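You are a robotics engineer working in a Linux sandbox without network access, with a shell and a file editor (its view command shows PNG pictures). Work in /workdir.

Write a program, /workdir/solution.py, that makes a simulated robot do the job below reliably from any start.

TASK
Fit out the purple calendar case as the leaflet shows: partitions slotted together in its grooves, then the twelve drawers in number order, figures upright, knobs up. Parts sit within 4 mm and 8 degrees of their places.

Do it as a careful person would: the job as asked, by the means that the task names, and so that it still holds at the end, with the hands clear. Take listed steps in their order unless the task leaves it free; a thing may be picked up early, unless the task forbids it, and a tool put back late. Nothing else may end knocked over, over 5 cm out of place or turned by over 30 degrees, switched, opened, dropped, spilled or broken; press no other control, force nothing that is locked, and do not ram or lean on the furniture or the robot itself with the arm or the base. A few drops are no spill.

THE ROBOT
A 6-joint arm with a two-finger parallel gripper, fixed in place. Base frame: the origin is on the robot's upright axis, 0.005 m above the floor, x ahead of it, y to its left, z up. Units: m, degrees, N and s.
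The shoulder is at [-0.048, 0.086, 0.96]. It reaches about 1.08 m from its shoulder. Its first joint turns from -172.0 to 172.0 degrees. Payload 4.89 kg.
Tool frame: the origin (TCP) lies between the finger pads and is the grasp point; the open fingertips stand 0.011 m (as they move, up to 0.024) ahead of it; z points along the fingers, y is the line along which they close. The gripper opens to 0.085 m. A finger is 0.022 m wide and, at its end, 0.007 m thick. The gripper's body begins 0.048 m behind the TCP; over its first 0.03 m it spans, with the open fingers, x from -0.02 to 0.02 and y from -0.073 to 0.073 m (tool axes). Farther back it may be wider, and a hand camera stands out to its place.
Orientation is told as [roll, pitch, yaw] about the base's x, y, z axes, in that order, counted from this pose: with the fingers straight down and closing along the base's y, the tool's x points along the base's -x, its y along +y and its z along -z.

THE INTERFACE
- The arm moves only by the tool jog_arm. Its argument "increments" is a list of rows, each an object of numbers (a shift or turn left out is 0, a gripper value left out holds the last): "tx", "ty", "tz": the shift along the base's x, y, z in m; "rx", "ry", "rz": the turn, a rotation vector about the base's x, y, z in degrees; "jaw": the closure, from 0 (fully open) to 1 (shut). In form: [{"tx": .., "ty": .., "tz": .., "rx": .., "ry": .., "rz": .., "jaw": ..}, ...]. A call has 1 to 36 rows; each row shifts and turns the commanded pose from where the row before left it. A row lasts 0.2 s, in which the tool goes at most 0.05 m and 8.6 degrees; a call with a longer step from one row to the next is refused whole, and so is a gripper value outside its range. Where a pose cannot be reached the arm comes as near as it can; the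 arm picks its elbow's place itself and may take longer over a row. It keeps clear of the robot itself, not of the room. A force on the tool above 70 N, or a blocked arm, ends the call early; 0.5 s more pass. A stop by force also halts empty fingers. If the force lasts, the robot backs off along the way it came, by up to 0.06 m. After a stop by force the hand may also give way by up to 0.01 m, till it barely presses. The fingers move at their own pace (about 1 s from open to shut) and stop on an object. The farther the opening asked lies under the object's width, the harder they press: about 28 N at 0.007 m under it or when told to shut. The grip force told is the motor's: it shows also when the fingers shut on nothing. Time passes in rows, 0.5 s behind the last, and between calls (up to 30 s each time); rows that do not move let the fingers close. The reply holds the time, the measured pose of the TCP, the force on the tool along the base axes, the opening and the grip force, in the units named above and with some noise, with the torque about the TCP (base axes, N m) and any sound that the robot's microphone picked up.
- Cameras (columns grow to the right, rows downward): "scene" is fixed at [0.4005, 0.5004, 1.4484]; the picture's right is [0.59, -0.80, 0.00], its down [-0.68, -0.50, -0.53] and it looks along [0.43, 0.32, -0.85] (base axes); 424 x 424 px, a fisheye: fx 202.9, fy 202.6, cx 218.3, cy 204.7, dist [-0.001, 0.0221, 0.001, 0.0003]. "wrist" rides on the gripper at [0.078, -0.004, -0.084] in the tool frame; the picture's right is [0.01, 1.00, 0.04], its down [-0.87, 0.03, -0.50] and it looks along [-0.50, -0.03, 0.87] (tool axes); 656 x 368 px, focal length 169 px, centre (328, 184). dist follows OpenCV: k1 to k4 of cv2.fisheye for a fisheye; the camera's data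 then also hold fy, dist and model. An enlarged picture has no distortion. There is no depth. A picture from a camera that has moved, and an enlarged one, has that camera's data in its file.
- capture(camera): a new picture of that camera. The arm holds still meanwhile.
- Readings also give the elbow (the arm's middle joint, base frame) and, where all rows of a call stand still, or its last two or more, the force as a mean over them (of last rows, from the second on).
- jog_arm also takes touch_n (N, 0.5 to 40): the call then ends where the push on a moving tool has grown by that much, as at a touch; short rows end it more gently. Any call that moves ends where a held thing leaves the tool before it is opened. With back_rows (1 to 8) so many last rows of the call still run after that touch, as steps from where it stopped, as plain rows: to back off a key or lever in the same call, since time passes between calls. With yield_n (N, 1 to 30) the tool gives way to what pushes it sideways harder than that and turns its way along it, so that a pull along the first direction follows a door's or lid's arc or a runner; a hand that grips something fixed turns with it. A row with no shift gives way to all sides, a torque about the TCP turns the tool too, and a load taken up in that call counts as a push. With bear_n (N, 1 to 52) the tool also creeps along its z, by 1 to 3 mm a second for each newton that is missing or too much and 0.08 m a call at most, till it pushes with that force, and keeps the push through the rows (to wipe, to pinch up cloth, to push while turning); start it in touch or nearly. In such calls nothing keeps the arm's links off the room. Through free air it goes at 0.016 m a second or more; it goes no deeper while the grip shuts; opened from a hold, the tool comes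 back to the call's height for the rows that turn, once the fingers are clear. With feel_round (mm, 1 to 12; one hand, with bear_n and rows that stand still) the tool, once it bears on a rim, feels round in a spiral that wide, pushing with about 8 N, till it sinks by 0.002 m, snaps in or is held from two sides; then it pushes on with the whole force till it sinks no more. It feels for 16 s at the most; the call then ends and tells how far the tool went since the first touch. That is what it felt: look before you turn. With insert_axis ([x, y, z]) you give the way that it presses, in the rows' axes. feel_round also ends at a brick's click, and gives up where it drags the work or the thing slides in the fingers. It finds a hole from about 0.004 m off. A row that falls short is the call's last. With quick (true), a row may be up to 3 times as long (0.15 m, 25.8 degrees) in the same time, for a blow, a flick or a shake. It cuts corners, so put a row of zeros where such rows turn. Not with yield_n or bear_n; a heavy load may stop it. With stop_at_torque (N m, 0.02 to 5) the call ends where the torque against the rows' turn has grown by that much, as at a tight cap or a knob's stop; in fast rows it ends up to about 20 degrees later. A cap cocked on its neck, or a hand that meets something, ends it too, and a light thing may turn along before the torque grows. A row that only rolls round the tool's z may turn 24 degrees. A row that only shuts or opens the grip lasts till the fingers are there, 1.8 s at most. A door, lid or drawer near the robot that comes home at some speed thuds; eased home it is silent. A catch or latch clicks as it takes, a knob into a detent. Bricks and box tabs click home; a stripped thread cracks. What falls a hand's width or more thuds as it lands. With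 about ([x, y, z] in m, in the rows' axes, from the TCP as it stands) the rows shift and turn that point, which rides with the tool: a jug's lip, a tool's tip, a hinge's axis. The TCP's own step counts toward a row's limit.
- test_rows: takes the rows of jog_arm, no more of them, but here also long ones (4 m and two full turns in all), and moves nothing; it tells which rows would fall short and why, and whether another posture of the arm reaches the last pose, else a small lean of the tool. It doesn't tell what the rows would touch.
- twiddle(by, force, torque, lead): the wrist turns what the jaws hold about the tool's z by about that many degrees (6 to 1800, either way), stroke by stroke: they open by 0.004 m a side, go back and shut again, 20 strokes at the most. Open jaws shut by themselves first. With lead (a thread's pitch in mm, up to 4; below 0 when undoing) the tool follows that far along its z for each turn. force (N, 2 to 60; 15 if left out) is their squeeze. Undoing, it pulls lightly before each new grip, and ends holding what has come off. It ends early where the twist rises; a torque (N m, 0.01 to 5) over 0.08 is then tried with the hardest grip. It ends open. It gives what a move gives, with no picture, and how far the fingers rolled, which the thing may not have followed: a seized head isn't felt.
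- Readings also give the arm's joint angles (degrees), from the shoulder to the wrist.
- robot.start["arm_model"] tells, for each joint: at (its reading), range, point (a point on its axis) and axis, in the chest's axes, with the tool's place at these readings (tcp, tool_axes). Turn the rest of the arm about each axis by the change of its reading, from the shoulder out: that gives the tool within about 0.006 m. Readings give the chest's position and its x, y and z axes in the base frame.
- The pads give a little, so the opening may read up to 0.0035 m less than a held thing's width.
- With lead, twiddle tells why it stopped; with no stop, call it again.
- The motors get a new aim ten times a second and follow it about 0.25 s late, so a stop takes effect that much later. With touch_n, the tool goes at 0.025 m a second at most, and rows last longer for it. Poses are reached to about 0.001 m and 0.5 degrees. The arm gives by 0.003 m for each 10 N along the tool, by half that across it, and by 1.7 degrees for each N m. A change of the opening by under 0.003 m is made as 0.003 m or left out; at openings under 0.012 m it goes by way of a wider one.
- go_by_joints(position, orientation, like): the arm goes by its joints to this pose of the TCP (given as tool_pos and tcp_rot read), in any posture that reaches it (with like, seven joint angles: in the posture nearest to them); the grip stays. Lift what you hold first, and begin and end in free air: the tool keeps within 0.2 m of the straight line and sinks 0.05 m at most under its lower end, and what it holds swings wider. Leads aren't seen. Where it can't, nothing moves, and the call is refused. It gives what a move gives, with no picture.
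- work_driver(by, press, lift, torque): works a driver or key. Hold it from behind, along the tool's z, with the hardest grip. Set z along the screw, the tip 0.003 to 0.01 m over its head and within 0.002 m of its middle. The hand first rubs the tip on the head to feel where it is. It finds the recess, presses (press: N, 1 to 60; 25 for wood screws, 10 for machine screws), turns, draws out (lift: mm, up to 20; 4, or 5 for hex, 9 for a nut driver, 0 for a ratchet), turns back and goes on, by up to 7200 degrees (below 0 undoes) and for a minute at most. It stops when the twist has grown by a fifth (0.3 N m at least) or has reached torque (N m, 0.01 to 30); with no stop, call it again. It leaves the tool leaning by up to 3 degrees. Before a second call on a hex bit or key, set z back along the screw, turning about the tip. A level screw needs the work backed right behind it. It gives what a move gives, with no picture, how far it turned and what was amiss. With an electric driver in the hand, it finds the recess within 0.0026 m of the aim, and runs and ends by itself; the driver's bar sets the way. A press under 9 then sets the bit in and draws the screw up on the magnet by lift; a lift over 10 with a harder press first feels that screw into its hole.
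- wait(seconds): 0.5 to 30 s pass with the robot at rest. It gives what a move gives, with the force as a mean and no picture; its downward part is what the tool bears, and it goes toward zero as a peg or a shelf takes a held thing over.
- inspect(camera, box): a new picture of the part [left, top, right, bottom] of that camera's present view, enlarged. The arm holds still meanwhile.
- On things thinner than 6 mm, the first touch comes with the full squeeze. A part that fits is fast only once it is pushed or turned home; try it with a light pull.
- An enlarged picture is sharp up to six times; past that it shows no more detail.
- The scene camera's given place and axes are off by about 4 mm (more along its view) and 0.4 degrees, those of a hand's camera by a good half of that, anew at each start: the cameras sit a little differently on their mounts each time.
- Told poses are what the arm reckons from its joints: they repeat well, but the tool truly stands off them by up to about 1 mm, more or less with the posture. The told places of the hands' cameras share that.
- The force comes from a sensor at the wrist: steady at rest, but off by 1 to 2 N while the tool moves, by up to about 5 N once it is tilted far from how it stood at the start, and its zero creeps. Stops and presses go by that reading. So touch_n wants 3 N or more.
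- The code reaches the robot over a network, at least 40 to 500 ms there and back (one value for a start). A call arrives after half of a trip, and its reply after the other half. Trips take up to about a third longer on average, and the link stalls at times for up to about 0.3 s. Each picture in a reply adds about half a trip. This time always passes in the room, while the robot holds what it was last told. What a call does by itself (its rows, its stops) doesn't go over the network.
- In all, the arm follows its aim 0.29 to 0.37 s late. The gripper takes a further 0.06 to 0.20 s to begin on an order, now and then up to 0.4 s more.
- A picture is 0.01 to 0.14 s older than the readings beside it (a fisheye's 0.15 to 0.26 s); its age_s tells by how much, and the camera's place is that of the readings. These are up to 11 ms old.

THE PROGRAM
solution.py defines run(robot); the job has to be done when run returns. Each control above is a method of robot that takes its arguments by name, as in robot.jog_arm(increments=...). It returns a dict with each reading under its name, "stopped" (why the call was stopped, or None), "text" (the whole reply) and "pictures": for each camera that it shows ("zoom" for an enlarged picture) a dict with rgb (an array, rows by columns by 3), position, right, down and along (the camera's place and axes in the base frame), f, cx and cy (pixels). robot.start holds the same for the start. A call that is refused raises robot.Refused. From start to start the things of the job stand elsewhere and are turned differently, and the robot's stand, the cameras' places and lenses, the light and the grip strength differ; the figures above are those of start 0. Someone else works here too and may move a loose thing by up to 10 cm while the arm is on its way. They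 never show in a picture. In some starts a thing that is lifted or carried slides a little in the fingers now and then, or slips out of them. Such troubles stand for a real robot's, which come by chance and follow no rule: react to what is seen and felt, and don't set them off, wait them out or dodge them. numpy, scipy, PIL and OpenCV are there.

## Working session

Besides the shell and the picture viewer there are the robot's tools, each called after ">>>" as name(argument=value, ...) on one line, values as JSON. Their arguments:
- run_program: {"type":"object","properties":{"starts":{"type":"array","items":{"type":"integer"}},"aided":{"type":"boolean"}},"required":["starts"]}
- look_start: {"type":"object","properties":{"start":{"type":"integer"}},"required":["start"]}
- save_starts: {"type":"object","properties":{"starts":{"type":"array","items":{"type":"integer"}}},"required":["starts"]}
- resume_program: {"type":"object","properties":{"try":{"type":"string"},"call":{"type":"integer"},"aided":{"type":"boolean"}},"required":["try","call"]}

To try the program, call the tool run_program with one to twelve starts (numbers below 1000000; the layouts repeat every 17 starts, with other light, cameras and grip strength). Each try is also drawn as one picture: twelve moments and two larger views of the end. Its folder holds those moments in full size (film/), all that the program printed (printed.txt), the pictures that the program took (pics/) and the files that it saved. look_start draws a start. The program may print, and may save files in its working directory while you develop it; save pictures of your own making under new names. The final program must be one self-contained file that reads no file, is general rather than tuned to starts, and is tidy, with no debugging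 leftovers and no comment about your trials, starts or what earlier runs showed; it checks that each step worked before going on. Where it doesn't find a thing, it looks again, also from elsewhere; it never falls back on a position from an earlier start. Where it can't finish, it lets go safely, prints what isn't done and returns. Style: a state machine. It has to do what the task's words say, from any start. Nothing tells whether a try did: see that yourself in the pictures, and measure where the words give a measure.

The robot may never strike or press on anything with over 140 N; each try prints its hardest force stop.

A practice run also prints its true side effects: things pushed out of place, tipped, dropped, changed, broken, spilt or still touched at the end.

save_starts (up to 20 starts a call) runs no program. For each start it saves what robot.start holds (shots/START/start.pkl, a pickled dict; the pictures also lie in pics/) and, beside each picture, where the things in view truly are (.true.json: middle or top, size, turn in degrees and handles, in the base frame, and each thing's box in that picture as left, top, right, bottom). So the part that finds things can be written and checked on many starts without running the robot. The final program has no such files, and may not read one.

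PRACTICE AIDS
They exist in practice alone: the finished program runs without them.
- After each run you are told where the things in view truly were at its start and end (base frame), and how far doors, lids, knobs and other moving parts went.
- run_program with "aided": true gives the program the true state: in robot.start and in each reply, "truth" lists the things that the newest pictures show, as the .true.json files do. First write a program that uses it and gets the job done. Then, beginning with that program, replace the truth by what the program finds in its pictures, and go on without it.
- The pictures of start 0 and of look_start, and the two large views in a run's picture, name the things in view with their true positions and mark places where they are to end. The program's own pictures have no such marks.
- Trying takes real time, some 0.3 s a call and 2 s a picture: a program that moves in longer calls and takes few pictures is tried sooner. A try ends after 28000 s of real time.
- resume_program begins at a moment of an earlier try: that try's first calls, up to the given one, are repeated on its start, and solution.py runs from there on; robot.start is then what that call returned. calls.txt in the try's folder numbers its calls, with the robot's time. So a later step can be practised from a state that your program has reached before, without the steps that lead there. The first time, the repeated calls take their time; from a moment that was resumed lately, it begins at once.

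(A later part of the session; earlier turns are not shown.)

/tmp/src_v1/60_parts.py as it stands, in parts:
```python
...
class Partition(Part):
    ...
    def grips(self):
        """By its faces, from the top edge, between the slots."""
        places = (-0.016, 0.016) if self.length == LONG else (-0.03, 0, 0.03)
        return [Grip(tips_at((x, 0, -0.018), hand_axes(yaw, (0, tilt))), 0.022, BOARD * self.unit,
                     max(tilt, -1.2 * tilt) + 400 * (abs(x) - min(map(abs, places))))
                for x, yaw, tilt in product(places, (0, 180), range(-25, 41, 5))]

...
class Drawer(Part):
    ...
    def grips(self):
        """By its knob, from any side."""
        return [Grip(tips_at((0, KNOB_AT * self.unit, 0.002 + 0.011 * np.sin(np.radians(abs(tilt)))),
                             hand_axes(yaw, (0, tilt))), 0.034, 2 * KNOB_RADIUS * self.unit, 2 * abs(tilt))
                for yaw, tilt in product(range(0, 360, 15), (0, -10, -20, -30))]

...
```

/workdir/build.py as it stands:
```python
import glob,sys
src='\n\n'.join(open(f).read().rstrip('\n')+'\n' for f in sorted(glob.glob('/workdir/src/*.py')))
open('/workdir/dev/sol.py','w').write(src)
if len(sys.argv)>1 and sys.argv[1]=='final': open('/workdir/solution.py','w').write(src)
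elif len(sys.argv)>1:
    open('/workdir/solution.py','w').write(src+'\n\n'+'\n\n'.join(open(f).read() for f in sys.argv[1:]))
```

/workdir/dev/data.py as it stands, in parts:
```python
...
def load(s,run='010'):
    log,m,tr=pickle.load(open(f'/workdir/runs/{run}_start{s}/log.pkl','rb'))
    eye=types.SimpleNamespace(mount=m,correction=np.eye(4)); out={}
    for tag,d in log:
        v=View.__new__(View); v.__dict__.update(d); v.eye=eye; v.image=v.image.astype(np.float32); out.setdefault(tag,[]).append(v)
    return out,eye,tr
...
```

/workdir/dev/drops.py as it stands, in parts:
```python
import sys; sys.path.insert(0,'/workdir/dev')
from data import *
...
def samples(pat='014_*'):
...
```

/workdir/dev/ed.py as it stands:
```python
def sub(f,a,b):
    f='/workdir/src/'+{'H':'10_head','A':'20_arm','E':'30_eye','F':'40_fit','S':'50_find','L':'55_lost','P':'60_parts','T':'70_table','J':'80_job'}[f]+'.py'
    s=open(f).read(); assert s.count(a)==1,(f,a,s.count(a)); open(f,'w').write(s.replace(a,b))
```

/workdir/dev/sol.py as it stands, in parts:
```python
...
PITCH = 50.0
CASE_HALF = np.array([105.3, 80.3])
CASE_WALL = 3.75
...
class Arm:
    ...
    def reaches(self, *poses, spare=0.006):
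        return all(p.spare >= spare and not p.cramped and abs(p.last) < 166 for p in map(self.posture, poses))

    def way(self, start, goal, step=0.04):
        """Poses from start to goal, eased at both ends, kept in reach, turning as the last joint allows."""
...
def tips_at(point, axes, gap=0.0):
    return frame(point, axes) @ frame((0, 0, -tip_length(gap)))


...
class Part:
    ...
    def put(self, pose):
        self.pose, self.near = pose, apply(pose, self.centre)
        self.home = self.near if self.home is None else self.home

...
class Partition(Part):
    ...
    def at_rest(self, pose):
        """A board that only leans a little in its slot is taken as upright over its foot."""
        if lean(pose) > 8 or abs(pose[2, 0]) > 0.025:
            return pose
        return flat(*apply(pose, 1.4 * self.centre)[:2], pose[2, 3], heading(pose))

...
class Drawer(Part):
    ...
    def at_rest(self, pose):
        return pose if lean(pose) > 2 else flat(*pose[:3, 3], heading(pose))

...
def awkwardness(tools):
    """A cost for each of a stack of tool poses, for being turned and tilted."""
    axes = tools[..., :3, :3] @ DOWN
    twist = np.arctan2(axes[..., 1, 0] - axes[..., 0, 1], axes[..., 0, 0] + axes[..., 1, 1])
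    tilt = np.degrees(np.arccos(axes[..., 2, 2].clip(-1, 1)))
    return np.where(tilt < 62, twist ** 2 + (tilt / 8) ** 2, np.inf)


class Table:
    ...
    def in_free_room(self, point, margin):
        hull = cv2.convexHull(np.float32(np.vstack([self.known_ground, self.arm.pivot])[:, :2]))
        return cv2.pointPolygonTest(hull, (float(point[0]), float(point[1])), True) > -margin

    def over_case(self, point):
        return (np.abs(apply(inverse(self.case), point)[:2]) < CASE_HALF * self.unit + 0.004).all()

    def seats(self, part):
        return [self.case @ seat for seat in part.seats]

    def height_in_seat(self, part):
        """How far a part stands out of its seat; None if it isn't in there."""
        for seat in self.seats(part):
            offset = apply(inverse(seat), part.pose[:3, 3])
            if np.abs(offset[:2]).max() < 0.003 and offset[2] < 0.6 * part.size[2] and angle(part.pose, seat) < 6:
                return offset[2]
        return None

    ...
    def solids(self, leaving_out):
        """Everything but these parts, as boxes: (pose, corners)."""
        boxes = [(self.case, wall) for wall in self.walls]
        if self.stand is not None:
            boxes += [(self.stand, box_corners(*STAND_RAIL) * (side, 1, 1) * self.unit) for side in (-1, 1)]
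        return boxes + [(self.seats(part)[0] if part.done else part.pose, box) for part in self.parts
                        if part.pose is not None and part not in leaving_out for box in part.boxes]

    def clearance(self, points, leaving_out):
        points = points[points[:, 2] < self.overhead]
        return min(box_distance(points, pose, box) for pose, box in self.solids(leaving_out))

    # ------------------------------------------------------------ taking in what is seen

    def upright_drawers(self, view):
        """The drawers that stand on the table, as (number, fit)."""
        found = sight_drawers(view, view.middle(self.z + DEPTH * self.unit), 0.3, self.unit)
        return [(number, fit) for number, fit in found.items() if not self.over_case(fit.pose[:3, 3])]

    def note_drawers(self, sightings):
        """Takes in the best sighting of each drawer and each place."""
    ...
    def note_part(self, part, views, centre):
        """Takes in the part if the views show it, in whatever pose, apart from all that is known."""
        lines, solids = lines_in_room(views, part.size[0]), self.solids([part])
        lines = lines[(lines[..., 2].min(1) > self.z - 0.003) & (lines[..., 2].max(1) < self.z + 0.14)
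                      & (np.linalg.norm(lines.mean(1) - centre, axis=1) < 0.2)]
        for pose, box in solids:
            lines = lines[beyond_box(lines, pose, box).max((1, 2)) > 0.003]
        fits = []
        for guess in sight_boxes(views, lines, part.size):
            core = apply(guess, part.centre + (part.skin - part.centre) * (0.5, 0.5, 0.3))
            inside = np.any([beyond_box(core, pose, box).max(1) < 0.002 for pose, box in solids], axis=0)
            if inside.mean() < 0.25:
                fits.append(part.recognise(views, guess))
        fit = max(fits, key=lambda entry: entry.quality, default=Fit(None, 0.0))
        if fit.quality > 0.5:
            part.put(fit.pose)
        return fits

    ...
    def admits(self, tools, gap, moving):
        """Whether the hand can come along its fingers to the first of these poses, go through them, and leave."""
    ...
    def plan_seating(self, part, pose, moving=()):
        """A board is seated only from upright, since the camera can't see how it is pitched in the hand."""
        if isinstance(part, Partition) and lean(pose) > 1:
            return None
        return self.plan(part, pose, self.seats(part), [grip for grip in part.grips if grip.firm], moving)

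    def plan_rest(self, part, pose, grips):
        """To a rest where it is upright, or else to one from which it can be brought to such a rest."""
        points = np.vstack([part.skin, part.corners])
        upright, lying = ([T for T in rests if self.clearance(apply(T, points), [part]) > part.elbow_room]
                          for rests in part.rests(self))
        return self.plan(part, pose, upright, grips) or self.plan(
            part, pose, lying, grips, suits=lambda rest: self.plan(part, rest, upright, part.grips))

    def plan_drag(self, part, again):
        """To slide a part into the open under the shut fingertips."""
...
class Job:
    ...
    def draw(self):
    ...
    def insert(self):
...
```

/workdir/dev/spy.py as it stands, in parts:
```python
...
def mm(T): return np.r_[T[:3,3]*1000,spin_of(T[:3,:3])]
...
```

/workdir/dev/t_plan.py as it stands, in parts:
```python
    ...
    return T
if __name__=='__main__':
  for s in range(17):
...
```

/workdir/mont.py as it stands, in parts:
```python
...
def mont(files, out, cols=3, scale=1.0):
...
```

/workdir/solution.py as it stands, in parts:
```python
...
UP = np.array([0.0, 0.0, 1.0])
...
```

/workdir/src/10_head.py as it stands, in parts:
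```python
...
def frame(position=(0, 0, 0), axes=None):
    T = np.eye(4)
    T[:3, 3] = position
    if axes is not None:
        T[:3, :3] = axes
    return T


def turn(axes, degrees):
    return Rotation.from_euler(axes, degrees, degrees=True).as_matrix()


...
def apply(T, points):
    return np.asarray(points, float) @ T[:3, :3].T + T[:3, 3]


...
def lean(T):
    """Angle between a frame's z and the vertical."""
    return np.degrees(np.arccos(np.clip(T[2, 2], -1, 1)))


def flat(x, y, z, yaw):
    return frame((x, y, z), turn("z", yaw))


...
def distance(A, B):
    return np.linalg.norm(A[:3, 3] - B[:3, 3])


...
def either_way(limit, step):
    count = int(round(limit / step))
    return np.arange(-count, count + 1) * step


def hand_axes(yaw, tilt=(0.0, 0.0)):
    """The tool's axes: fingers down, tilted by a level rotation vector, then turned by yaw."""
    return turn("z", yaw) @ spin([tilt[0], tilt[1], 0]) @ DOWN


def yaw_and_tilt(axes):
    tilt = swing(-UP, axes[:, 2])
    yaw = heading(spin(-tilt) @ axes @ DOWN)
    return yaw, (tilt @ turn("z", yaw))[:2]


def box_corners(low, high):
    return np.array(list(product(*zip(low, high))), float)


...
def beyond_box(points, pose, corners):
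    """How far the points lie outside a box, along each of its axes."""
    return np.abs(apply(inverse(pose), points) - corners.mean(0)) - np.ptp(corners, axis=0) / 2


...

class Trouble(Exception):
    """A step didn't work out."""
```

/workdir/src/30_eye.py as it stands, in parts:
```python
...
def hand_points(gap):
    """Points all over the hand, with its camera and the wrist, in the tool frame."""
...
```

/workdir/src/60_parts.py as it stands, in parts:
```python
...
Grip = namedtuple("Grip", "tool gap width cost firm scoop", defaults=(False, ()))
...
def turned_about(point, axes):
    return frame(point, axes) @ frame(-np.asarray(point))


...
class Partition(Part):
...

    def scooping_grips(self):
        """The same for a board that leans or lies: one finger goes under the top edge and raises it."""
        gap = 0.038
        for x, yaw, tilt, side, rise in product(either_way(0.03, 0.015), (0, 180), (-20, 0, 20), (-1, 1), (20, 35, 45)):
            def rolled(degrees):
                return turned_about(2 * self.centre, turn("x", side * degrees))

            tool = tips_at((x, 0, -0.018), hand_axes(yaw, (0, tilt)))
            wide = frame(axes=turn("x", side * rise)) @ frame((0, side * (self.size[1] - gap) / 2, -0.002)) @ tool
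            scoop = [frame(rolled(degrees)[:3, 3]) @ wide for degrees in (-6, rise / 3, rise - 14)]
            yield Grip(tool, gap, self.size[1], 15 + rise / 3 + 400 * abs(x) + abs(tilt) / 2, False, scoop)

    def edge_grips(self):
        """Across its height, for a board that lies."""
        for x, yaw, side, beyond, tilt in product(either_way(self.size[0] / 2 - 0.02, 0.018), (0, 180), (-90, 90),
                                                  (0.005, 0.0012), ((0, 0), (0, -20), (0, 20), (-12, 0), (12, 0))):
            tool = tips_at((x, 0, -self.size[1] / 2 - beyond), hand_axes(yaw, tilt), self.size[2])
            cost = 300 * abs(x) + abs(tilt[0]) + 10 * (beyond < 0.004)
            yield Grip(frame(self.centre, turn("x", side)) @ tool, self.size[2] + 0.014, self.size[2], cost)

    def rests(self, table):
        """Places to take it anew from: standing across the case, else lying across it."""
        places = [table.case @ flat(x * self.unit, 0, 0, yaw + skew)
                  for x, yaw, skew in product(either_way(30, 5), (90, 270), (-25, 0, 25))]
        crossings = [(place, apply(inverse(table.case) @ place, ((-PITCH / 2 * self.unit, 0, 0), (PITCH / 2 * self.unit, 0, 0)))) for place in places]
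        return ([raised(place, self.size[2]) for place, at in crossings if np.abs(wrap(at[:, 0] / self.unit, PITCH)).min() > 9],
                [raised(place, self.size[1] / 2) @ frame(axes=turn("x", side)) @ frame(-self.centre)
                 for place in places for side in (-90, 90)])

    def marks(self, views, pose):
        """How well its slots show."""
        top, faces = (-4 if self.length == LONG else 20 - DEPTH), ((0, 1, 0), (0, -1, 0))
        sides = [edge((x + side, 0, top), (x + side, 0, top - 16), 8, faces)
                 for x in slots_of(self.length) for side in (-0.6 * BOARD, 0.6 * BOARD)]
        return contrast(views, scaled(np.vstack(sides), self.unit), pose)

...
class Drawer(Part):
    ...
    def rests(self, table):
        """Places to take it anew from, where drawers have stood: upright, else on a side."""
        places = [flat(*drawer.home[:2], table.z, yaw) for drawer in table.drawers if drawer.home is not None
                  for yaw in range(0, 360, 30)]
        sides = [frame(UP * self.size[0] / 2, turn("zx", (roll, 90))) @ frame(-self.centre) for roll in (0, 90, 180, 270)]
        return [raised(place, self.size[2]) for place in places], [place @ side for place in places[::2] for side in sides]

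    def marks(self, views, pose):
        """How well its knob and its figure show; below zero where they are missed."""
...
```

```bash
cd /workdir && cat > dev/t_plan2.py <<'EOF'
import sys,time; sys.path.insert(0,'/workdir/dev')
from drops import *
res={**pickle.load(open('/workdir/dev/res0.pkl','rb')),**pickle.load(open('/workdir/dev/res1.pkl','rb'))}
def kind(p,g):
    return 'scoop' if g.scoop else 'firm' if g.firm else 'face' if g.width<0.02 else 'body'
def desc(p,pose,pl):
    if pl is None: return None
    a,b=(yaw_and_tilt((P@pl.grip.tool)[:3,:3]) for P in (pose,pl.target))
    return '%s c%.0f yaw%.0f/%.0f tilt%.0f/%.0f ->lean%.0f d%.0f'%(kind(p,pl.grip),pl.cost,a[0],b[0],np.linalg.norm(a[1]),np.linalg.norm(b[1]),lean(pl.target),1000*distance(pose,pl.target))
if __name__=='__main__':
  for s in samples(sys.argv[1]):
    if s.name not in res: continue
    T,p=s.T,s.part
    for q in T.parts[:s.i]: q.done=True; q.pose=T.seats(q)[0]
    p.put(p.at_rest(res[s.name])); t0=time.time(); out=[]; pose=p.pose
    print(s.name,'lean %.0f z %.0f case %d'%(lean(pose),1000*(p.near[2]-T.z),T.over_case(p.near)),T.height_in_seat(p),end=' | ')
    for k in range(3):
        pl=T.plan_seating(p,pose)
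        if pl: out.append('SEAT '+desc(p,pose,pl)); break
        pl=T.plan_rest(p,pose,p.grips)
        if not pl: out.append('DRAG %s'%desc(p,pose,T.plan_drag(p,0))); break
        out.append('rest '+desc(p,pose,pl)); pose=pl.target; p.put(pose)
    print(' | '.join(out),'%.1fs'%(time.time()-t0),flush=True)
EOF
python3 build.py && (timeout 550 python3 dev/t_plan2.py '014_start21[0-3]' > /tmp/a.txt 2>&1 & timeout 550 python3 dev/t_plan2.py '014_start21[4-9]' > /tmp/b.txt 2>&1; wait); cat /tmp/a.txt /tmp/b.txt
```

```text
210:4 lean 0 z 24 case 0 None | SEAT firm c1 yaw54/-39 tilt0/0 ->lean0 d94 0.0s
210:5 lean 90 z 25 case 0 None | rest face c12 yaw41/90 tilt1/0 ->lean90 d27 | rest face c107 yaw77/-45 tilt52/60 ->lean0 d33 | SEAT firm c2 yaw-60/51 tilt0/0 ->lean0 d208 1.1s
210:6 lean 6 z 74 case 0 None | SEAT firm c1 yaw14/-24 tilt6/0 ->lean0 d173 0.0s
210:7 lean 90 z 25 case 0 None | rest face c9 yaw12/-30 tilt0/0 ->lean90 d18 | rest face c84 yaw150/-60 tilt30/60 ->lean0 d33 | SEAT firm c4 yaw-90/81 tilt0/0 ->lean0 d187 1.1s
210:8 lean 90 z 25 case 0 None | rest face c11 yaw73/-30 tilt0/0 ->lean90 d33 | rest face c70 yaw-30/60 tilt40/50 ->lean0 d33 | SEAT firm c0 yaw-30/21 tilt0/0 ->lean0 d388 1.1s
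210:9 lean 0 z 75 case 1 None | SEAT firm c1 yaw51/-39 tilt0/0 ->lean0 d204 0.0s
210:10 lean 90 z 25 case 0 None | rest face c72 yaw3/-15 tilt42/50 ->lean0 d77 | SEAT firm c0 yaw15/-24 tilt0/0 ->lean0 d83 0.5s
210:11 lean 64 z 74 case 1 None | SEAT firm c45 yaw-147/-69 tilt36/30 ->lean0 d65 0.0s
210:12 lean 89 z 25 case 0 None | SEAT firm c75 yaw-78/-69 tilt59/30 ->lean0 d130 0.0s
211:2 lean 90 z 22 case 0 None | rest body c51 yaw-31/-30 tilt0/0 ->lean90 d198 | rest face c88 yaw154/75 tilt33/60 ->lean0 d28 | SEAT firm c0 yaw-15/7 tilt0/0 ->lean0 d240 1.2s
211:3 lean 90 z 22 case 0 None | rest face c70 yaw8/30 tilt40/50 ->lean0 d65 | SEAT firm c3 yaw-75/67 tilt0/0 ->lean0 d200 0.5s
211:4 lean 0 z 20 case 0 None | SEAT firm c1 yaw30/-38 tilt0/0 ->lean0 d235 0.0s
211:5 lean 156 z 28 case 0 None | rest body c65 yaw-23/-30 tilt36/30 ->lean90 d78 | rest face c70 yaw-30/-60 tilt40/50 ->lean0 d28 | SEAT firm c0 yaw-30/22 tilt0/0 ->lean0 d288 1.0s
211:6 lean 90 z 22 case 0 None | rest face c10 yaw45/-30 tilt0/0 ->lean90 d42 | rest face c70 yaw-30/30 tilt40/50 ->lean0 d28 | SEAT firm c0 yaw-30/22 tilt0/0 ->lean0 d523 1.0s
211:7 lean 0 z 21 case 0 None | SEAT firm c1 yaw-41/37 tilt0/0 ->lean0 d104 0.0s
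211:8 lean 0 z 21 case 0 None | SEAT firm c5 yaw89/-83 tilt0/0 ->lean0 d125 0.0s
211:9 lean 0 z 66 case 1 None | SEAT firm c0 yaw-16/7 tilt0/0 ->lean0 d169 0.0s
211:10 lean 0 z 66 case 1 None | SEAT firm c0 yaw-5/-8 tilt0/0 ->lean0 d45 0.0s
211:11 lean 90 z 22 case 0 None | rest face c10 yaw32/-30 tilt0/0 ->lean90 d59 | rest face c107 yaw-17/75 tilt52/60 ->lean0 d28 | SEAT firm c0 yaw-30/22 tilt0/0 ->lean0 d193 1.0s
211:12 lean 90 z 22 case 0 None | rest face c77 yaw-36/60 tilt30/60 ->lean0 d91 | SEAT firm c0 yaw-15/7 tilt0/0 ->lean0 d314 0.5s
212:p1 lean 89 z 48 case 1 None | DRAG face c0 yaw0/0 tilt0/0 ->lean89 d40 18.5s
212:p2 lean 121 z 12 case 0 None | DRAG face c0 yaw-0/-0 tilt0/0 ->lean121 d40 0.3s
212:p3 lean 0 z 40 case 0 None | SEAT firm c3 yaw51/-81 tilt0/0 ->lean0 d168 0.0s
212:p4 lean 93 z 18 case 0 None | DRAG face c0 yaw0/0 tilt0/0 ->lean93 d40 4.1s
213:1 lean 0 z 21 case 0 None | SEAT firm c2 yaw55/-67 tilt0/0 ->lean0 d83 0.0s
213:2 lean 89 z 22 case 0 None | rest face c69 yaw-32/-30 tilt39/50 ->lean0 d115 | SEAT firm c1 yaw45/-37 tilt0/0 ->lean0 d467 0.5s
213:3 lean 89 z 22 case 0 None | rest body c80 yaw43/30 tilt31/30 ->lean90 d176 | rest face c72 yaw30/90 tilt40/50 ->lean0 d28 | SEAT firm c0 yaw15/-7 tilt0/0 ->lean0 d308 1.2s
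213:4 lean 35 z 53 case 1 None | SEAT firm c12 yaw-22/-22 tilt20/15 ->lean0 d29 0.0s
213:5 lean 90 z 22 case 0 None | rest body c112 yaw-179/-90 tilt30/60 ->lean0 d156 | SEAT firm c2 yaw60/-52 tilt0/0 ->lean0 d142 0.5s
213:6 lean 0 z 21 case 0 None | SEAT firm c1 yaw-36/38 tilt0/0 ->lean0 d167 0.0s
213:7 lean 90 z 22 case 0 None | rest face c71 yaw-101/-0 tilt50/40 ->lean0 d59 | SEAT firm c0 yaw15/-7 tilt0/0 ->lean0 d282 0.5s
213:8 lean 89 z 22 case 0 None | rest face c10 yaw-30/-30 tilt1/0 ->lean90 d46 | rest face c77 yaw-30/30 tilt30/60 ->lean0 d28 | SEAT firm c3 yaw75/-67 tilt0/0 ->lean0 d212 1.0s
213:9 lean 90 z 22 case 0 None | rest face c69 yaw-38/-0 tilt50/40 ->lean0 d88 | SEAT firm c1 yaw-30/38 tilt0/0 ->lean0 d145 0.5s
213:10 lean 0 z 21 case 0 None | SEAT firm c1 yaw-41/53 tilt0/0 ->lean0 d470 0.0s
213:11 lean 90 z 22 case 0 None | rest face c10 yaw38/30 tilt0/0 ->lean90 d71 | rest face c12 yaw30/90 tilt0/0 ->lean90 d20 | SEAT firm c77 yaw90/68 tilt60/30 ->lean0 d301 1.1s
213:12 lean 0 z 66 case 1 None | SEAT firm c0 yaw-16/8 tilt0/0 ->lean0 d58 0.0s
214:p2 lean 119 z 12 case 0 None | DRAG face c0 yaw-0/-0 tilt0/0 ->lean119 d40 0.4s
214:p3 lean 10 z 21 case 0 None | rest firm c8 yaw16/3 tilt10/0 ->lean0 d124 | SEAT firm c0 yaw3/28 tilt0/0 ->lean0 d52 0.3s
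214:p4 lean 89 z 2 case 0 None | DRAG face c0 yaw-0/-0 tilt0/0 ->lean89 d40 0.4s
216:5 lean 0 z 23 case 0 None | SEAT firm c0 yaw10/1 tilt0/0 ->lean0 d272 0.0s
216:6 lean 90 z 23 case 0 None | rest face c69 yaw-1/0 tilt40/50 ->lean0 d28 | SEAT firm c2 yaw45/-59 tilt0/0 ->lean0 d381 0.5s
216:7 lean 53 z 57 case 1 None | SEAT firm c27 yaw-14/-14 tilt38/15 ->lean0 d69 0.0s
216:8 lean 0 z 23 case 0 None | SEAT firm c1 yaw48/-14 tilt0/0 ->lean0 d240 0.0s
216:9 lean 0 z 22 case 0 None | SEAT firm c2 yaw-59/61 tilt0/0 ->lean0 d383 0.0s
216:10 lean 0 z 23 case 0 None | SEAT firm c1 yaw-51/46 tilt0/0 ->lean0 d250 0.0s
216:11 lean 0 z 23 case 0 None | SEAT firm c2 yaw-49/61 tilt0/0 ->lean0 d171 0.0s
217:3 lean 90 z 23 case 0 None | SEAT firm c79 yaw-94/-67 tilt61/30 ->lean0 d257 0.0s
217:4 lean 0 z 21 case 0 None | SEAT firm c1 yaw42/-37 tilt0/0 ->lean0 d208 0.0s
217:5 lean 0 z 22 case 0 None | SEAT firm c0 yaw-7/8 tilt0/0 ->lean0 d298 0.0s
217:6 lean 0 z 69 case 1 None | SEAT firm c0 yaw4/8 tilt0/0 ->lean0 d55 0.0s
217:7 lean 0 z 22 case 0 None | SEAT firm c0 yaw21/-22 tilt0/0 ->lean0 d152 0.0s
217:8 lean 0 z 69 case 1 None | SEAT firm c0 yaw-2/-7 tilt0/0 ->lean0 d56 0.0s
217:9 lean 0 z 69 case 1 None | SEAT firm c0 yaw3/8 tilt0/0 ->lean0 d100 0.0s
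217:10 lean 0 z 22 case 0 None | SEAT firm c1 yaw35/-22 tilt0/0 ->lean0 d296 0.0s
217:11 lean 0 z 22 case 0 None | SEAT firm c2 yaw57/-52 tilt0/0 ->lean0 d361 0.0s
217:12 lean 0 z 69 case 1 None | SEAT firm c0 yaw-19/8 tilt0/0 ->lean0 d115 0.0s
218:2 lean 0 z 21 case 0 None | SEAT firm c2 yaw-57/61 tilt0/0 ->lean0 d433 0.0s
218:3 lean 0 z 21 case 0 None | SEAT firm c4 yaw22/-14 tilt10/10 ->lean0 d139 0.0s
218:4 lean 0 z 21 case 0 None | SEAT firm c0 yaw-29/16 tilt0/0 ->lean0 d194 0.0s
218:5 lean 0 z 21 case 0 None | SEAT firm c2 yaw-47/61 tilt0/0 ->lean0 d237 0.0s
218:6 lean 45 z 62 case 1 None | SEAT firm c19 yaw29/31 tilt30/15 ->lean0 d37 0.0s
218:7 lean 31 z 64 case 1 None | SEAT firm c11 yaw23/31 tilt22/10 ->lean0 d55 0.0s
218:8 lean 90 z 22 case 0 None | rest face c16 yaw56/-30 tilt15/15 ->lean90 d27 | rest face c72 yaw-30/90 tilt40/50 ->lean0 d29 | SEAT firm c1 yaw-45/31 tilt0/0 ->lean0 d371 1.0s
218:9 lean 0 z 21 case 0 None | SEAT firm c4 yaw82/-89 tilt0/0 ->lean0 d326 0.0s
218:10 lean 0 z 21 case 0 None | SEAT firm c1 yaw-36/31 tilt0/0 ->lean0 d204 0.0s
218:11 lean 89 z 22 case 0 None | rest face c9 yaw-17/30 tilt1/0 ->lean90 d31 | rest body c130 yaw-150/-90 tilt30/60 ->lean0 d29 | SEAT firm c4 yaw-90/76 tilt0/0 ->lean0 d210 1.1s
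218:12 lean 0 z 21 case 0 None | SEAT firm c0 yaw3/-14 tilt0/0 ->lean0 d245 0.0s
219:p2 lean 0 z 39 case 0 None | SEAT firm c1 yaw66/3 tilt0/0 ->lean0 d168 0.0s
219:p3 lean 89 z 47 case 1 None | DRAG face c0 yaw0/0 tilt0/0 ->lean89 d40 4.8s
219:p4 lean 88 z 49 case 1 None | DRAG face c0 yaw0/0 tilt0/0 ->lean88 d40 7.0s
```

```bash
cd /workdir && python3 - <<'EOF'
import sys; sys.path.insert(0,'dev')
from ed import sub
sub('T','''        costs = (np.array([grip.cost for grip in grips]) + awkwardness(pose @ tools))[:, None]
''','''        ways = [pose @ np.array(grip.scoop or [grip.tool]) for grip in grips]
        costs = (np.array([grip.cost for grip in grips]) + awkwardness(np.array([way[0] for way in ways])))[:, None]
''')
sub('T','''self.admits([pose @ T for T in grips[i].scoop or [tools[i]]], grips[i].gap, moving))''','''self.admits(ways[i], grips[i].gap, moving))''')
sub('P','''tips_at((x, 0, -self.size[1] / 2 - beyond), hand''','''tips_at((x, 0, -beyond), hand''')
EOF
python3 build.py && (timeout 550 python3 dev/t_plan2.py '014_start21[2]' > /tmp/a.txt 2>&1 & timeout 550 python3 dev/t_plan2.py '014_start21[49]' > /tmp/b.txt 2>&1; wait); cat /tmp/a.txt /tmp/b.txt
```

```text
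212:p1 lean 89 z 48 case 1 None | rest body c2 yaw25/-81 tilt1/0 ->lean90 d8 | rest scoop c65 yaw-81/-56 tilt90/0 ->lean0 d41 | SEAT firm c1 yaw-56/9 tilt0/0 ->lean0 d52 0.8s
212:p2 lean 121 z 12 case 0 None | DRAG face c0 yaw-0/-0 tilt0/0 ->lean121 d40 0.4s
212:p3 lean 0 z 40 case 0 None | SEAT firm c3 yaw51/-81 tilt0/0 ->lean0 d168 0.0s
212:p4 lean 93 z 18 case 0 None | DRAG face c0 yaw0/0 tilt0/0 ->lean93 d40 9.1s
214:p2 lean 119 z 12 case 0 None | DRAG face c0 yaw-0/-0 tilt0/0 ->lean119 d40 0.4s
214:p3 lean 10 z 21 case 0 None | rest firm c8 yaw16/3 tilt10/0 ->lean0 d124 | SEAT firm c0 yaw3/28 tilt0/0 ->lean0 d52 0.3s
214:p4 lean 89 z 2 case 0 None | DRAG face c0 yaw-0/-0 tilt0/0 ->lean89 d40 0.5s
219:p2 lean 0 z 39 case 0 None | SEAT firm c1 yaw66/3 tilt0/0 ->lean0 d168 0.0s
219:p3 lean 89 z 47 case 1 None | rest body c10 yaw31/3 tilt1/0 ->lean90 d59 | rest scoop c62 yaw3/3 tilt90/0 ->lean0 d40 | SEAT firm c0 yaw3/3 tilt0/0 ->lean0 d42 0.8s
219:p4 lean 88 z 49 case 1 None | DRAG face c0 yaw0/0 tilt0/0 ->lean88 d40 19.2s
```

```bash
cd /workdir && cat > /tmp/v.py <<'EOF'
import sys; sys.path.insert(0,'/workdir/dev')
from t_plan2 import *
ims=[]
for s in samples('014_start21[249]'):
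    if s.name in ('212:p2','212:p4','214:p2','214:p4','219:p4','212:p1'):
        for k in (0,4): ims.append(draw(s.views[k],(s.part.outline,res[s.name])))
mont(ims,'/tmp/m.png',3,0.9)
EOF
python3 /tmp/v.py
```

```text
(no output)
```

View /tmp/m.png

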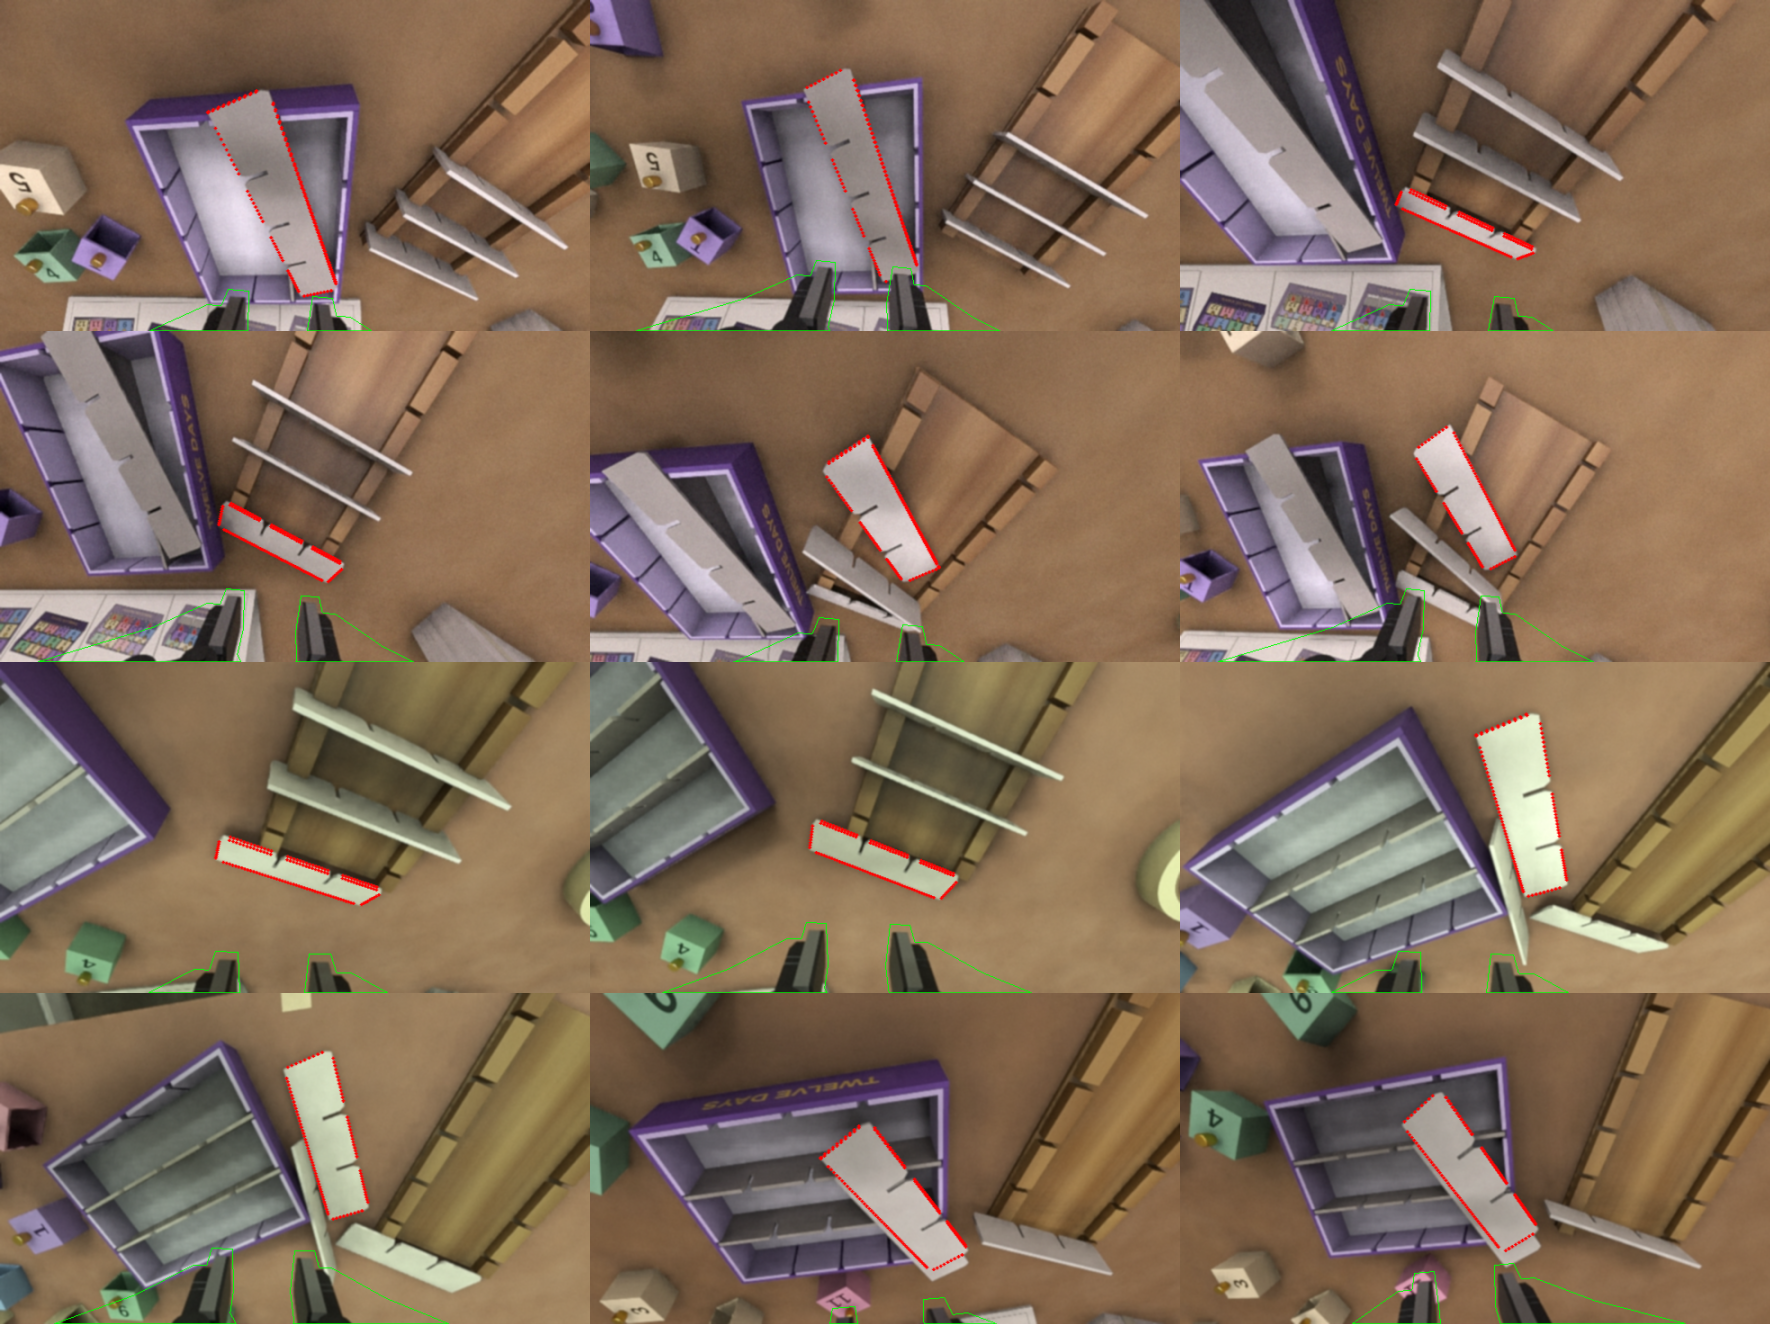

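```bash
cd /workdir && python3 - <<'EOF'
import sys,re; sys.path.insert(0,'dev')
from ed import sub
s=open('src/60_parts.py').read()
a=s.index('    def scooping_grips(self):'); b=s.index('    def edge_grips(self):')
s=s[:a]+'''    def scooping_grips(self):
        """The same for a board that leans or lies: one finger goes under the top edge and raises it."""
        gap = 0.028
        for x, yaw, tilt, side, rise in product(either_way(0.03, 0.015), (0, 180), (-20, 0, 20), (-1, 1), (20, 35, 45)):
            tool, scoop = tips_at((x, 0, -0.018), hand_axes(yaw, (0, tilt))), []
            for roll, short in (-6, 0.005), (rise / 3, 0.003), (rise - 12, -0.001):
                top = turned_about(2 * self.centre, turn("x", side * roll))[:3, 3]
                scoop.append(frame(top, turn("x", side * rise)) @ frame((0, side * (self.size[1] - gap) / 2, short)) @ tool)
            yield Grip(tool, gap, self.size[1], 15 + rise / 3 + 400 * abs(x) + abs(tilt) / 2, False, scoop)

'''+s[b:]
a=s.index('    def rests(self, table):'); b=s.index('    def marks(self, views, pose):')
s=s[:a]+'''    def rests(self, table):
        """Places on the case's rim to take it anew from: standing across a corner, else lying with its top free."""
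        upright, lying = [], []
        for signs, yaw, back in product(box_corners((-1, -1), (1, 1)), (30, 45, 60), (0, 180)):
            middle = (CASE_HALF - CASE_WALL - PITCH * turn("z", yaw)[:2, 0]) * signs * self.unit
            upright.append(table.case @ flat(*middle, self.size[2], back - yaw * signs.prod()))
        room = np.array(list(product(either_way(0.014, 0.002), (-0.005, 0.005), 0.004 + either_way(0.014, 0.002))))
        for x, y, yaw, side in product(either_way(96, 24), either_way(71, 35.5), range(0, 360, 15), (-90, 90)):
            place = table.case @ flat(x * self.unit, y * self.unit, self.size[1] / 2, yaw)
            pose = place @ frame(axes=turn("x", side)) @ frame(-self.centre)
            if table.clearance(apply(pose, room), [self]) > 0 and table.bears(self, pose):
                lying.append(pose)
        return upright, lying

'''+s[b:]
open('src/60_parts.py','w').write(s)
sub('H','''class Trouble''','''def depth_among(point, points):
    """How far a point lies inside the others' hull, seen from above."""
    return cv2.pointPolygonTest(cv2.convexHull(np.float32(points[:, :2])), point[:2].tolist(), True)


class Trouble''')
sub('T','''        hull = cv2.convexHull(np.float32(np.vstack([self.known_ground, self.arm.pivot])[:, :2]))
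        return cv2.pointPolygonTest(hull, (float(point[0]), float(point[1])), True) > -margin
''','''        return depth_among(point, np.vstack([self.known_ground, self.arm.pivot])) > -margin
''')
sub('T','''    # ------------------------------------------------------------ taking in''','''    def touching(self, points, part):
        """Which of the points lie in or on anything but this part."""
        return np.any([beyond_box(points, pose, box).max(1) < 0.002 for pose, box in self.solids([part])], axis=0)

    def bears(self, part, pose):
        skin = apply(pose, part.skin)
        borne = skin[self.touching(skin, part)]
        return len(borne) > 0 and depth_among(apply(pose, part.centre), borne) > 0.005

    # ------------------------------------------------------------ taking in''')
sub('T','''            inside = np.any([beyond_box(core, pose, box).max(1) < 0.002 for pose, box in solids], axis=0)
            if inside.mean() < 0.25:
''','''            if self.touching(core, part).mean() < 0.25:
''')
EOF
sed -i "s/    a,b=(yaw_and_tilt((P@pl.grip.tool)\[:3,:3\]) for P in (pose,pl.target))/    a,b=(yaw_and_tilt(P[:3,:3]) for P in (pose@(pl.grip.scoop or [pl.grip.tool])[0],pl.target@pl.grip.tool))/" dev/t_plan2.py
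python3 build.py && (timeout 550 python3 dev/t_plan2.py '014_start21[2]' > /tmp/a.txt 2>&1 & timeout 550 python3 dev/t_plan2.py '014_start21[49]' > /tmp/b.txt 2>&1; wait); cat /tmp/a.txt /tmp/b.txt
```

```text
212:p1 lean 89 z 48 case 1 None | rest body c2 yaw25/-66 tilt1/0 ->lean90 d19 | rest scoop c63 yaw-66/-21 tilt45/0 ->lean0 d86 | SEAT firm c0 yaw-21/9 tilt0/0 ->lean0 d76 11.0s
212:p2 lean 121 z 12 case 0 None | DRAG face c0 yaw-0/-0 tilt0/0 ->lean121 d40 4.1s
212:p3 lean 0 z 40 case 0 None | SEAT firm c3 yaw51/-81 tilt0/0 ->lean0 d168 0.0s
212:p4 lean 93 z 18 case 0 None | rest body c7 yaw34/9 tilt8/0 ->lean90 d120 | rest scoop c62 yaw9/39 tilt45/0 ->lean0 d58 | SEAT firm c2 yaw39/-81 tilt0/0 ->lean0 d66 7.2s
214:p2 lean 119 z 12 case 0 None | DRAG face c0 yaw-0/-0 tilt0/0 ->lean119 d40 4.4s
214:p3 lean 10 z 21 case 0 None | rest firm c8 yaw16/-2 tilt10/0 ->lean0 d77 | SEAT firm c0 yaw-2/28 tilt0/0 ->lean0 d93 4.0s
214:p4 lean 89 z 2 case 0 None | DRAG face c0 yaw-0/-0 tilt0/0 ->lean89 d40 4.0s
219:p2 lean 0 z 39 case 0 None | SEAT firm c1 yaw66/3 tilt0/0 ->lean0 d168 0.0s
219:p3 lean 89 z 47 case 1 None | rest body c10 yaw31/3 tilt1/0 ->lean90 d48 | rest scoop c62 yaw3/-27 tilt45/0 ->lean0 d70 | SEAT firm c0 yaw-27/3 tilt0/0 ->lean0 d91 8.0s
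219:p4 lean 88 z 49 case 1 None | rest body c10 yaw32/3 tilt2/0 ->lean90 d165 | rest scoop c62 yaw3/33 tilt45/0 ->lean0 d56 | SEAT firm c0 yaw33/3 tilt0/0 ->lean0 d58 11.6s
```

```bash
cd /workdir && cat > /tmp/v.py <<'EOF'
import sys; sys.path.insert(0,'/workdir/dev')
from t_plan2 import *
for s in samples('014_start214'):
    if s.name=='214:p4':
        T,p=s.T,s.part
        for q in T.parts[:s.i]: q.done=True; q.pose=T.seats(q)[0]
        p.put(p.at_rest(res[s.name])); print(mm(p.pose),(apply(p.pose,p.corners)[:,2]-T.z)*1000, s.true, T.z)
        for g in p.edge_grips():
            t=p.pose@g.tool
            if awkwardness(t)<3 and abs(g.tool[0,3])<0.001:
                h=apply(t,hand_points(g.gap)); print(g.cost,(h[:,2].min()-T.z)*1000,T.clearance(h,[p]),T.arm.reaches(t),T.in_free_room(apply(t,-0.2*UP),0.04),T.admits([t],g.gap,[p]))
EOF
python3 /tmp/v.py
```

```text
[658.26 398.56 751.04  87.78  16.39  16.77] [-0.12  0.71  2.87  3.7  -0.02  0.82  2.97  3.8 ] [{'name': 'short partition', 'centre': [0.651, 0.418, 0.75], 'size': [0.15, 0.003, 0.042], 'yaw': 21.0, 'tilt': 90, 'foot_top_z': [0.749, 0.752]}, {'name': 'short partition', 'centre': [0.718, 0.411, 0.77], 'size': [0.15, 0.003, 0.042], 'yaw': 18.0, 'tilt': 10, 'foot_top_z': [0.749, 0.791]}, {'name': 'short partition', 'centre': [0.767, 0.512, 0.761], 'size': [0.15, 0.003, 0.042], 'yaw': 69.0, 'tilt': 120, 'foot_top_z': [0.749, 0.772]}] 0.7487850357374645
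0.0 -2.120417459798296 -0.003223928315102896 True True False
12.0 -9.716965027808943 -0.0018439125944736054 True True False
12.0 -8.305671252054836 -0.003374281278566156 True True False
10.0 1.6788503637944485 -0.00329820593979039 True True False
22.0 -5.917697204216199 -0.0016851499034893358 True True False
22.0 -4.506403428462091 -0.0033186940889573455 True True False
```

```bash
cd /workdir && grep -h -A3 "^   \[call" runs/013_*/printed.txt | grep -v "touch" | grep -E "call|recover" | cut -c1-200 | head -40; python3 - <<'EOF'
import json,glob
seen={}
for f in glob.glob('/workdir/shots/*/**/*.true.json',recursive=True):
    j=json.load(open(f)); j=j if isinstance(j,list) else next(v for v in j.values() if isinstance(v,list))
    for t in j:
        if 'drawer' not in t['name'] and 'partition' not in t['name'] and 'foot_top_z' in t: seen.setdefault(t['name'],set()).add((tuple(round(c,2) for c in t['centre'][:2]),round(t['foot_top_z'][1]-t['foot_top_z'][0],2)))
for k,v in seen.items(): print(k,len(v),sorted(v,key=lambda e:-e[1])[:4])
EOF
```

```text
   [call 61 stopped in row 7: the force on the tool changed by as much a [0.4, 0.3, 1.2] [-0.01, 0.07, 0.01] 0.0 ]
   [call 64 stopped in row 7: the force on the tool changed by as much a [-0.7, 0.1, 1.7] [0.0, -0.09, 0.01] 0.0 ]
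   [call 88 stopped in row 7: the force on the tool changed by as much a [-0.1, 0.0, 1.1] [-0.01, -0.01, 0.02] 0.0 ]
   [call 91 stopped in row 7: the force on the tool changed by as much a [-0.1, -0.3, 1.0] [0.07, 0.0, 0.02] 0.0 ]
   [call 114 stopped in row 7: the force on the tool changed by as much a [-0.5, -0.5, 1.0] [0.1, -0.06, 0.0] 0.0 ]
   [call 117 stopped in row 7: the force on the tool changed by as much a [-0.7, -0.3, 1.4] [0.03, -0.12, 0.02] 0.0 ]
   [call 138 stopped in row 12: the force on the tool changed by as much  [-0.4, -0.5, 0.1] [0.09, -0.07, -0.01] 0.0029 ]
   [call 145 stopped in row 7: the force on the tool changed by as much a [0.3, -0.1, 1.4] [0.02, 0.05, 0.0] 0.0 ]
   [call 148 stopped in row 6: the force on the tool changed by as much a [-0.4, -0.8, 0.4] [0.11, -0.08, 0.01] 0.0 ]
   [call 155 stopped in row 5: the held thing left the tool; the commande [-0.4, -0.5, -0.9] [0.06, -0.07, -0.02] 0.0 ]
!! recover 155 a short partition 0.0 [684.8 612.8 824.1]
   [call 184 stopped in row 13: the force on the tool changed by as much  [-0.3, 0.2, 0.4] [-0.04, -0.02, -0.01] 0.0029 ]
   [call 191 stopped in row 7: the force on the tool changed by as much a [0.5, 0.2, 0.6] [-0.03, 0.08, 0.02] 0.0 ]
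   [call 194 stopped in row 7: the force on the tool changed by as much a [-0.7, -0.3, 0.4] [0.03, -0.1, 0.02] 0.0 ]
   [call 239 stopped in row 12: the force on the tool changed by as much  [-0.4, 0.4, 0.0] [-0.06, -0.1, 0.02] 0.012 ]
   [call 240 stopped in row 5: the force on the tool changed by as much a [-0.6, 0.5, 0.2] [-0.08, -0.12, 0.02] 0.012 ]
   [call 333 stopped in row 13: the force on the tool changed by as much  [0.2, 0.3, -0.2] [-0.03, -0.02, 0.02] 0.0123 ]
   [call 429 stopped in row 13: the force on the tool changed by as much  [-0.1, 0.8, -0.3] [-0.08, -0.04, 0.01] 0.012 ]
   [call 63 stopped in row 7: the force on the tool changed by as much a [0.2, 0.2, 0.9] [0.0, 0.06, 0.0] 0.0 ]
   [call 66 stopped in row 7: the force on the tool changed by as much a [-0.2, 0.0, 1.0] [-0.01, -0.02, 0.02] 0.0 ]
   [call 94 stopped in row 7: the force on the tool changed by as much a [0.0, 0.0, 1.3] [0.0, 0.02, 0.0] 0.0 ]
   [call 97 stopped in row 7: the force on the tool changed by as much a [-0.1, 0.3, 1.2] [-0.03, 0.0, 0.01] 0.0 ]
   [call 120 stopped in row 7: the force on the tool changed by as much a [0.5, 0.1, 1.0] [-0.03, 0.04, 0.0] 0.0 ]
   [call 123 stopped in row 7: the force on the tool changed by as much a [0.6, 0.1, 0.9] [-0.02, 0.07, 0.01] 0.0 ]
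   [call 143 stopped in row 7: the force on the tool changed by as much a [0.4, 0.2, 1.3] [-0.06, 0.02, 0.01] 0.0 ]
   [call 146 stopped in row 7: the force on the tool changed by as much a [0.4, -0.2, 1.8] [-0.01, 0.06, 0.01] 0.0 ]
   [call 164 stopped in row 13: the force on the tool changed by as much  [0.0, 0.0, 0.6] [0.0, 0.03, 0.0] 0.0027 ]
   [call 171 stopped in row 7: the force on the tool changed by as much a [0.4, -0.1, 0.8] [0.01, 0.04, 0.02] 0.0 ]
   [call 174 stopped in row 7: the force on the tool changed by as much a [0.4, -0.1, 1.1] [0.0, 0.03, 0.03] 0.0 ]
   [call 213 stopped in row 13: the force on the tool changed by as much  [-0.4, -0.2, 0.5] [0.02, -0.05, 0.01] 0.0119 ]
   [call 62 stopped in row 7: the force on the tool changed by as much a [0.0, 0.0, 1.0] [0.0, 0.02, 0.01] 0.0 ]
   [call 65 stopped in row 7: the force on the tool changed by as much a [0.0, -0.4, 1.0] [0.07, 0.02, 0.03] 0.0 ]
   [call 82 stopped in row 5: the force on the tool changed by as much a [0.5, -0.2, -0.4] [0.04, 0.02, 0.04] 0.0028 ]
!! recover 82 a long partition 0.0028 [705.3 199.8 831.2]
   [call 89 stopped in row 5: the force on the tool changed by as much a [0.2, 0.5, 0.3] [-0.08, 0.04, 0.0] 0.0028 ]
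!! recover 89 a long partition 0.0028 [704.7 200.6 831.1]
   [call 96 stopped in row 5: the force on the tool changed by as much a [0.3, -0.1, 0.8] [-0.02, -0.01, 0.02] 0.0028 ]
!! recover 96 a long partition 0.0028 [703.9 202.  833.5]
   [call 103 stopped in row 9: the force on the tool changed by as much a [0.2, 0.3, -2.2] [-0.03, -0.03, 0.0] 0.0028 ]
   [call 111 stopped in row 7: the force on the tool changed by as much a [0.0, -0.2, 1.6] [0.0, 0.02, 0.02] 0.0 ]
purple calendar case 17 [((0.73, 0.32), 0.05), ((0.72, 0.31), 0.05), ((0.68, 0.18), 0.05), ((0.7, 0.34), 0.05)]
```

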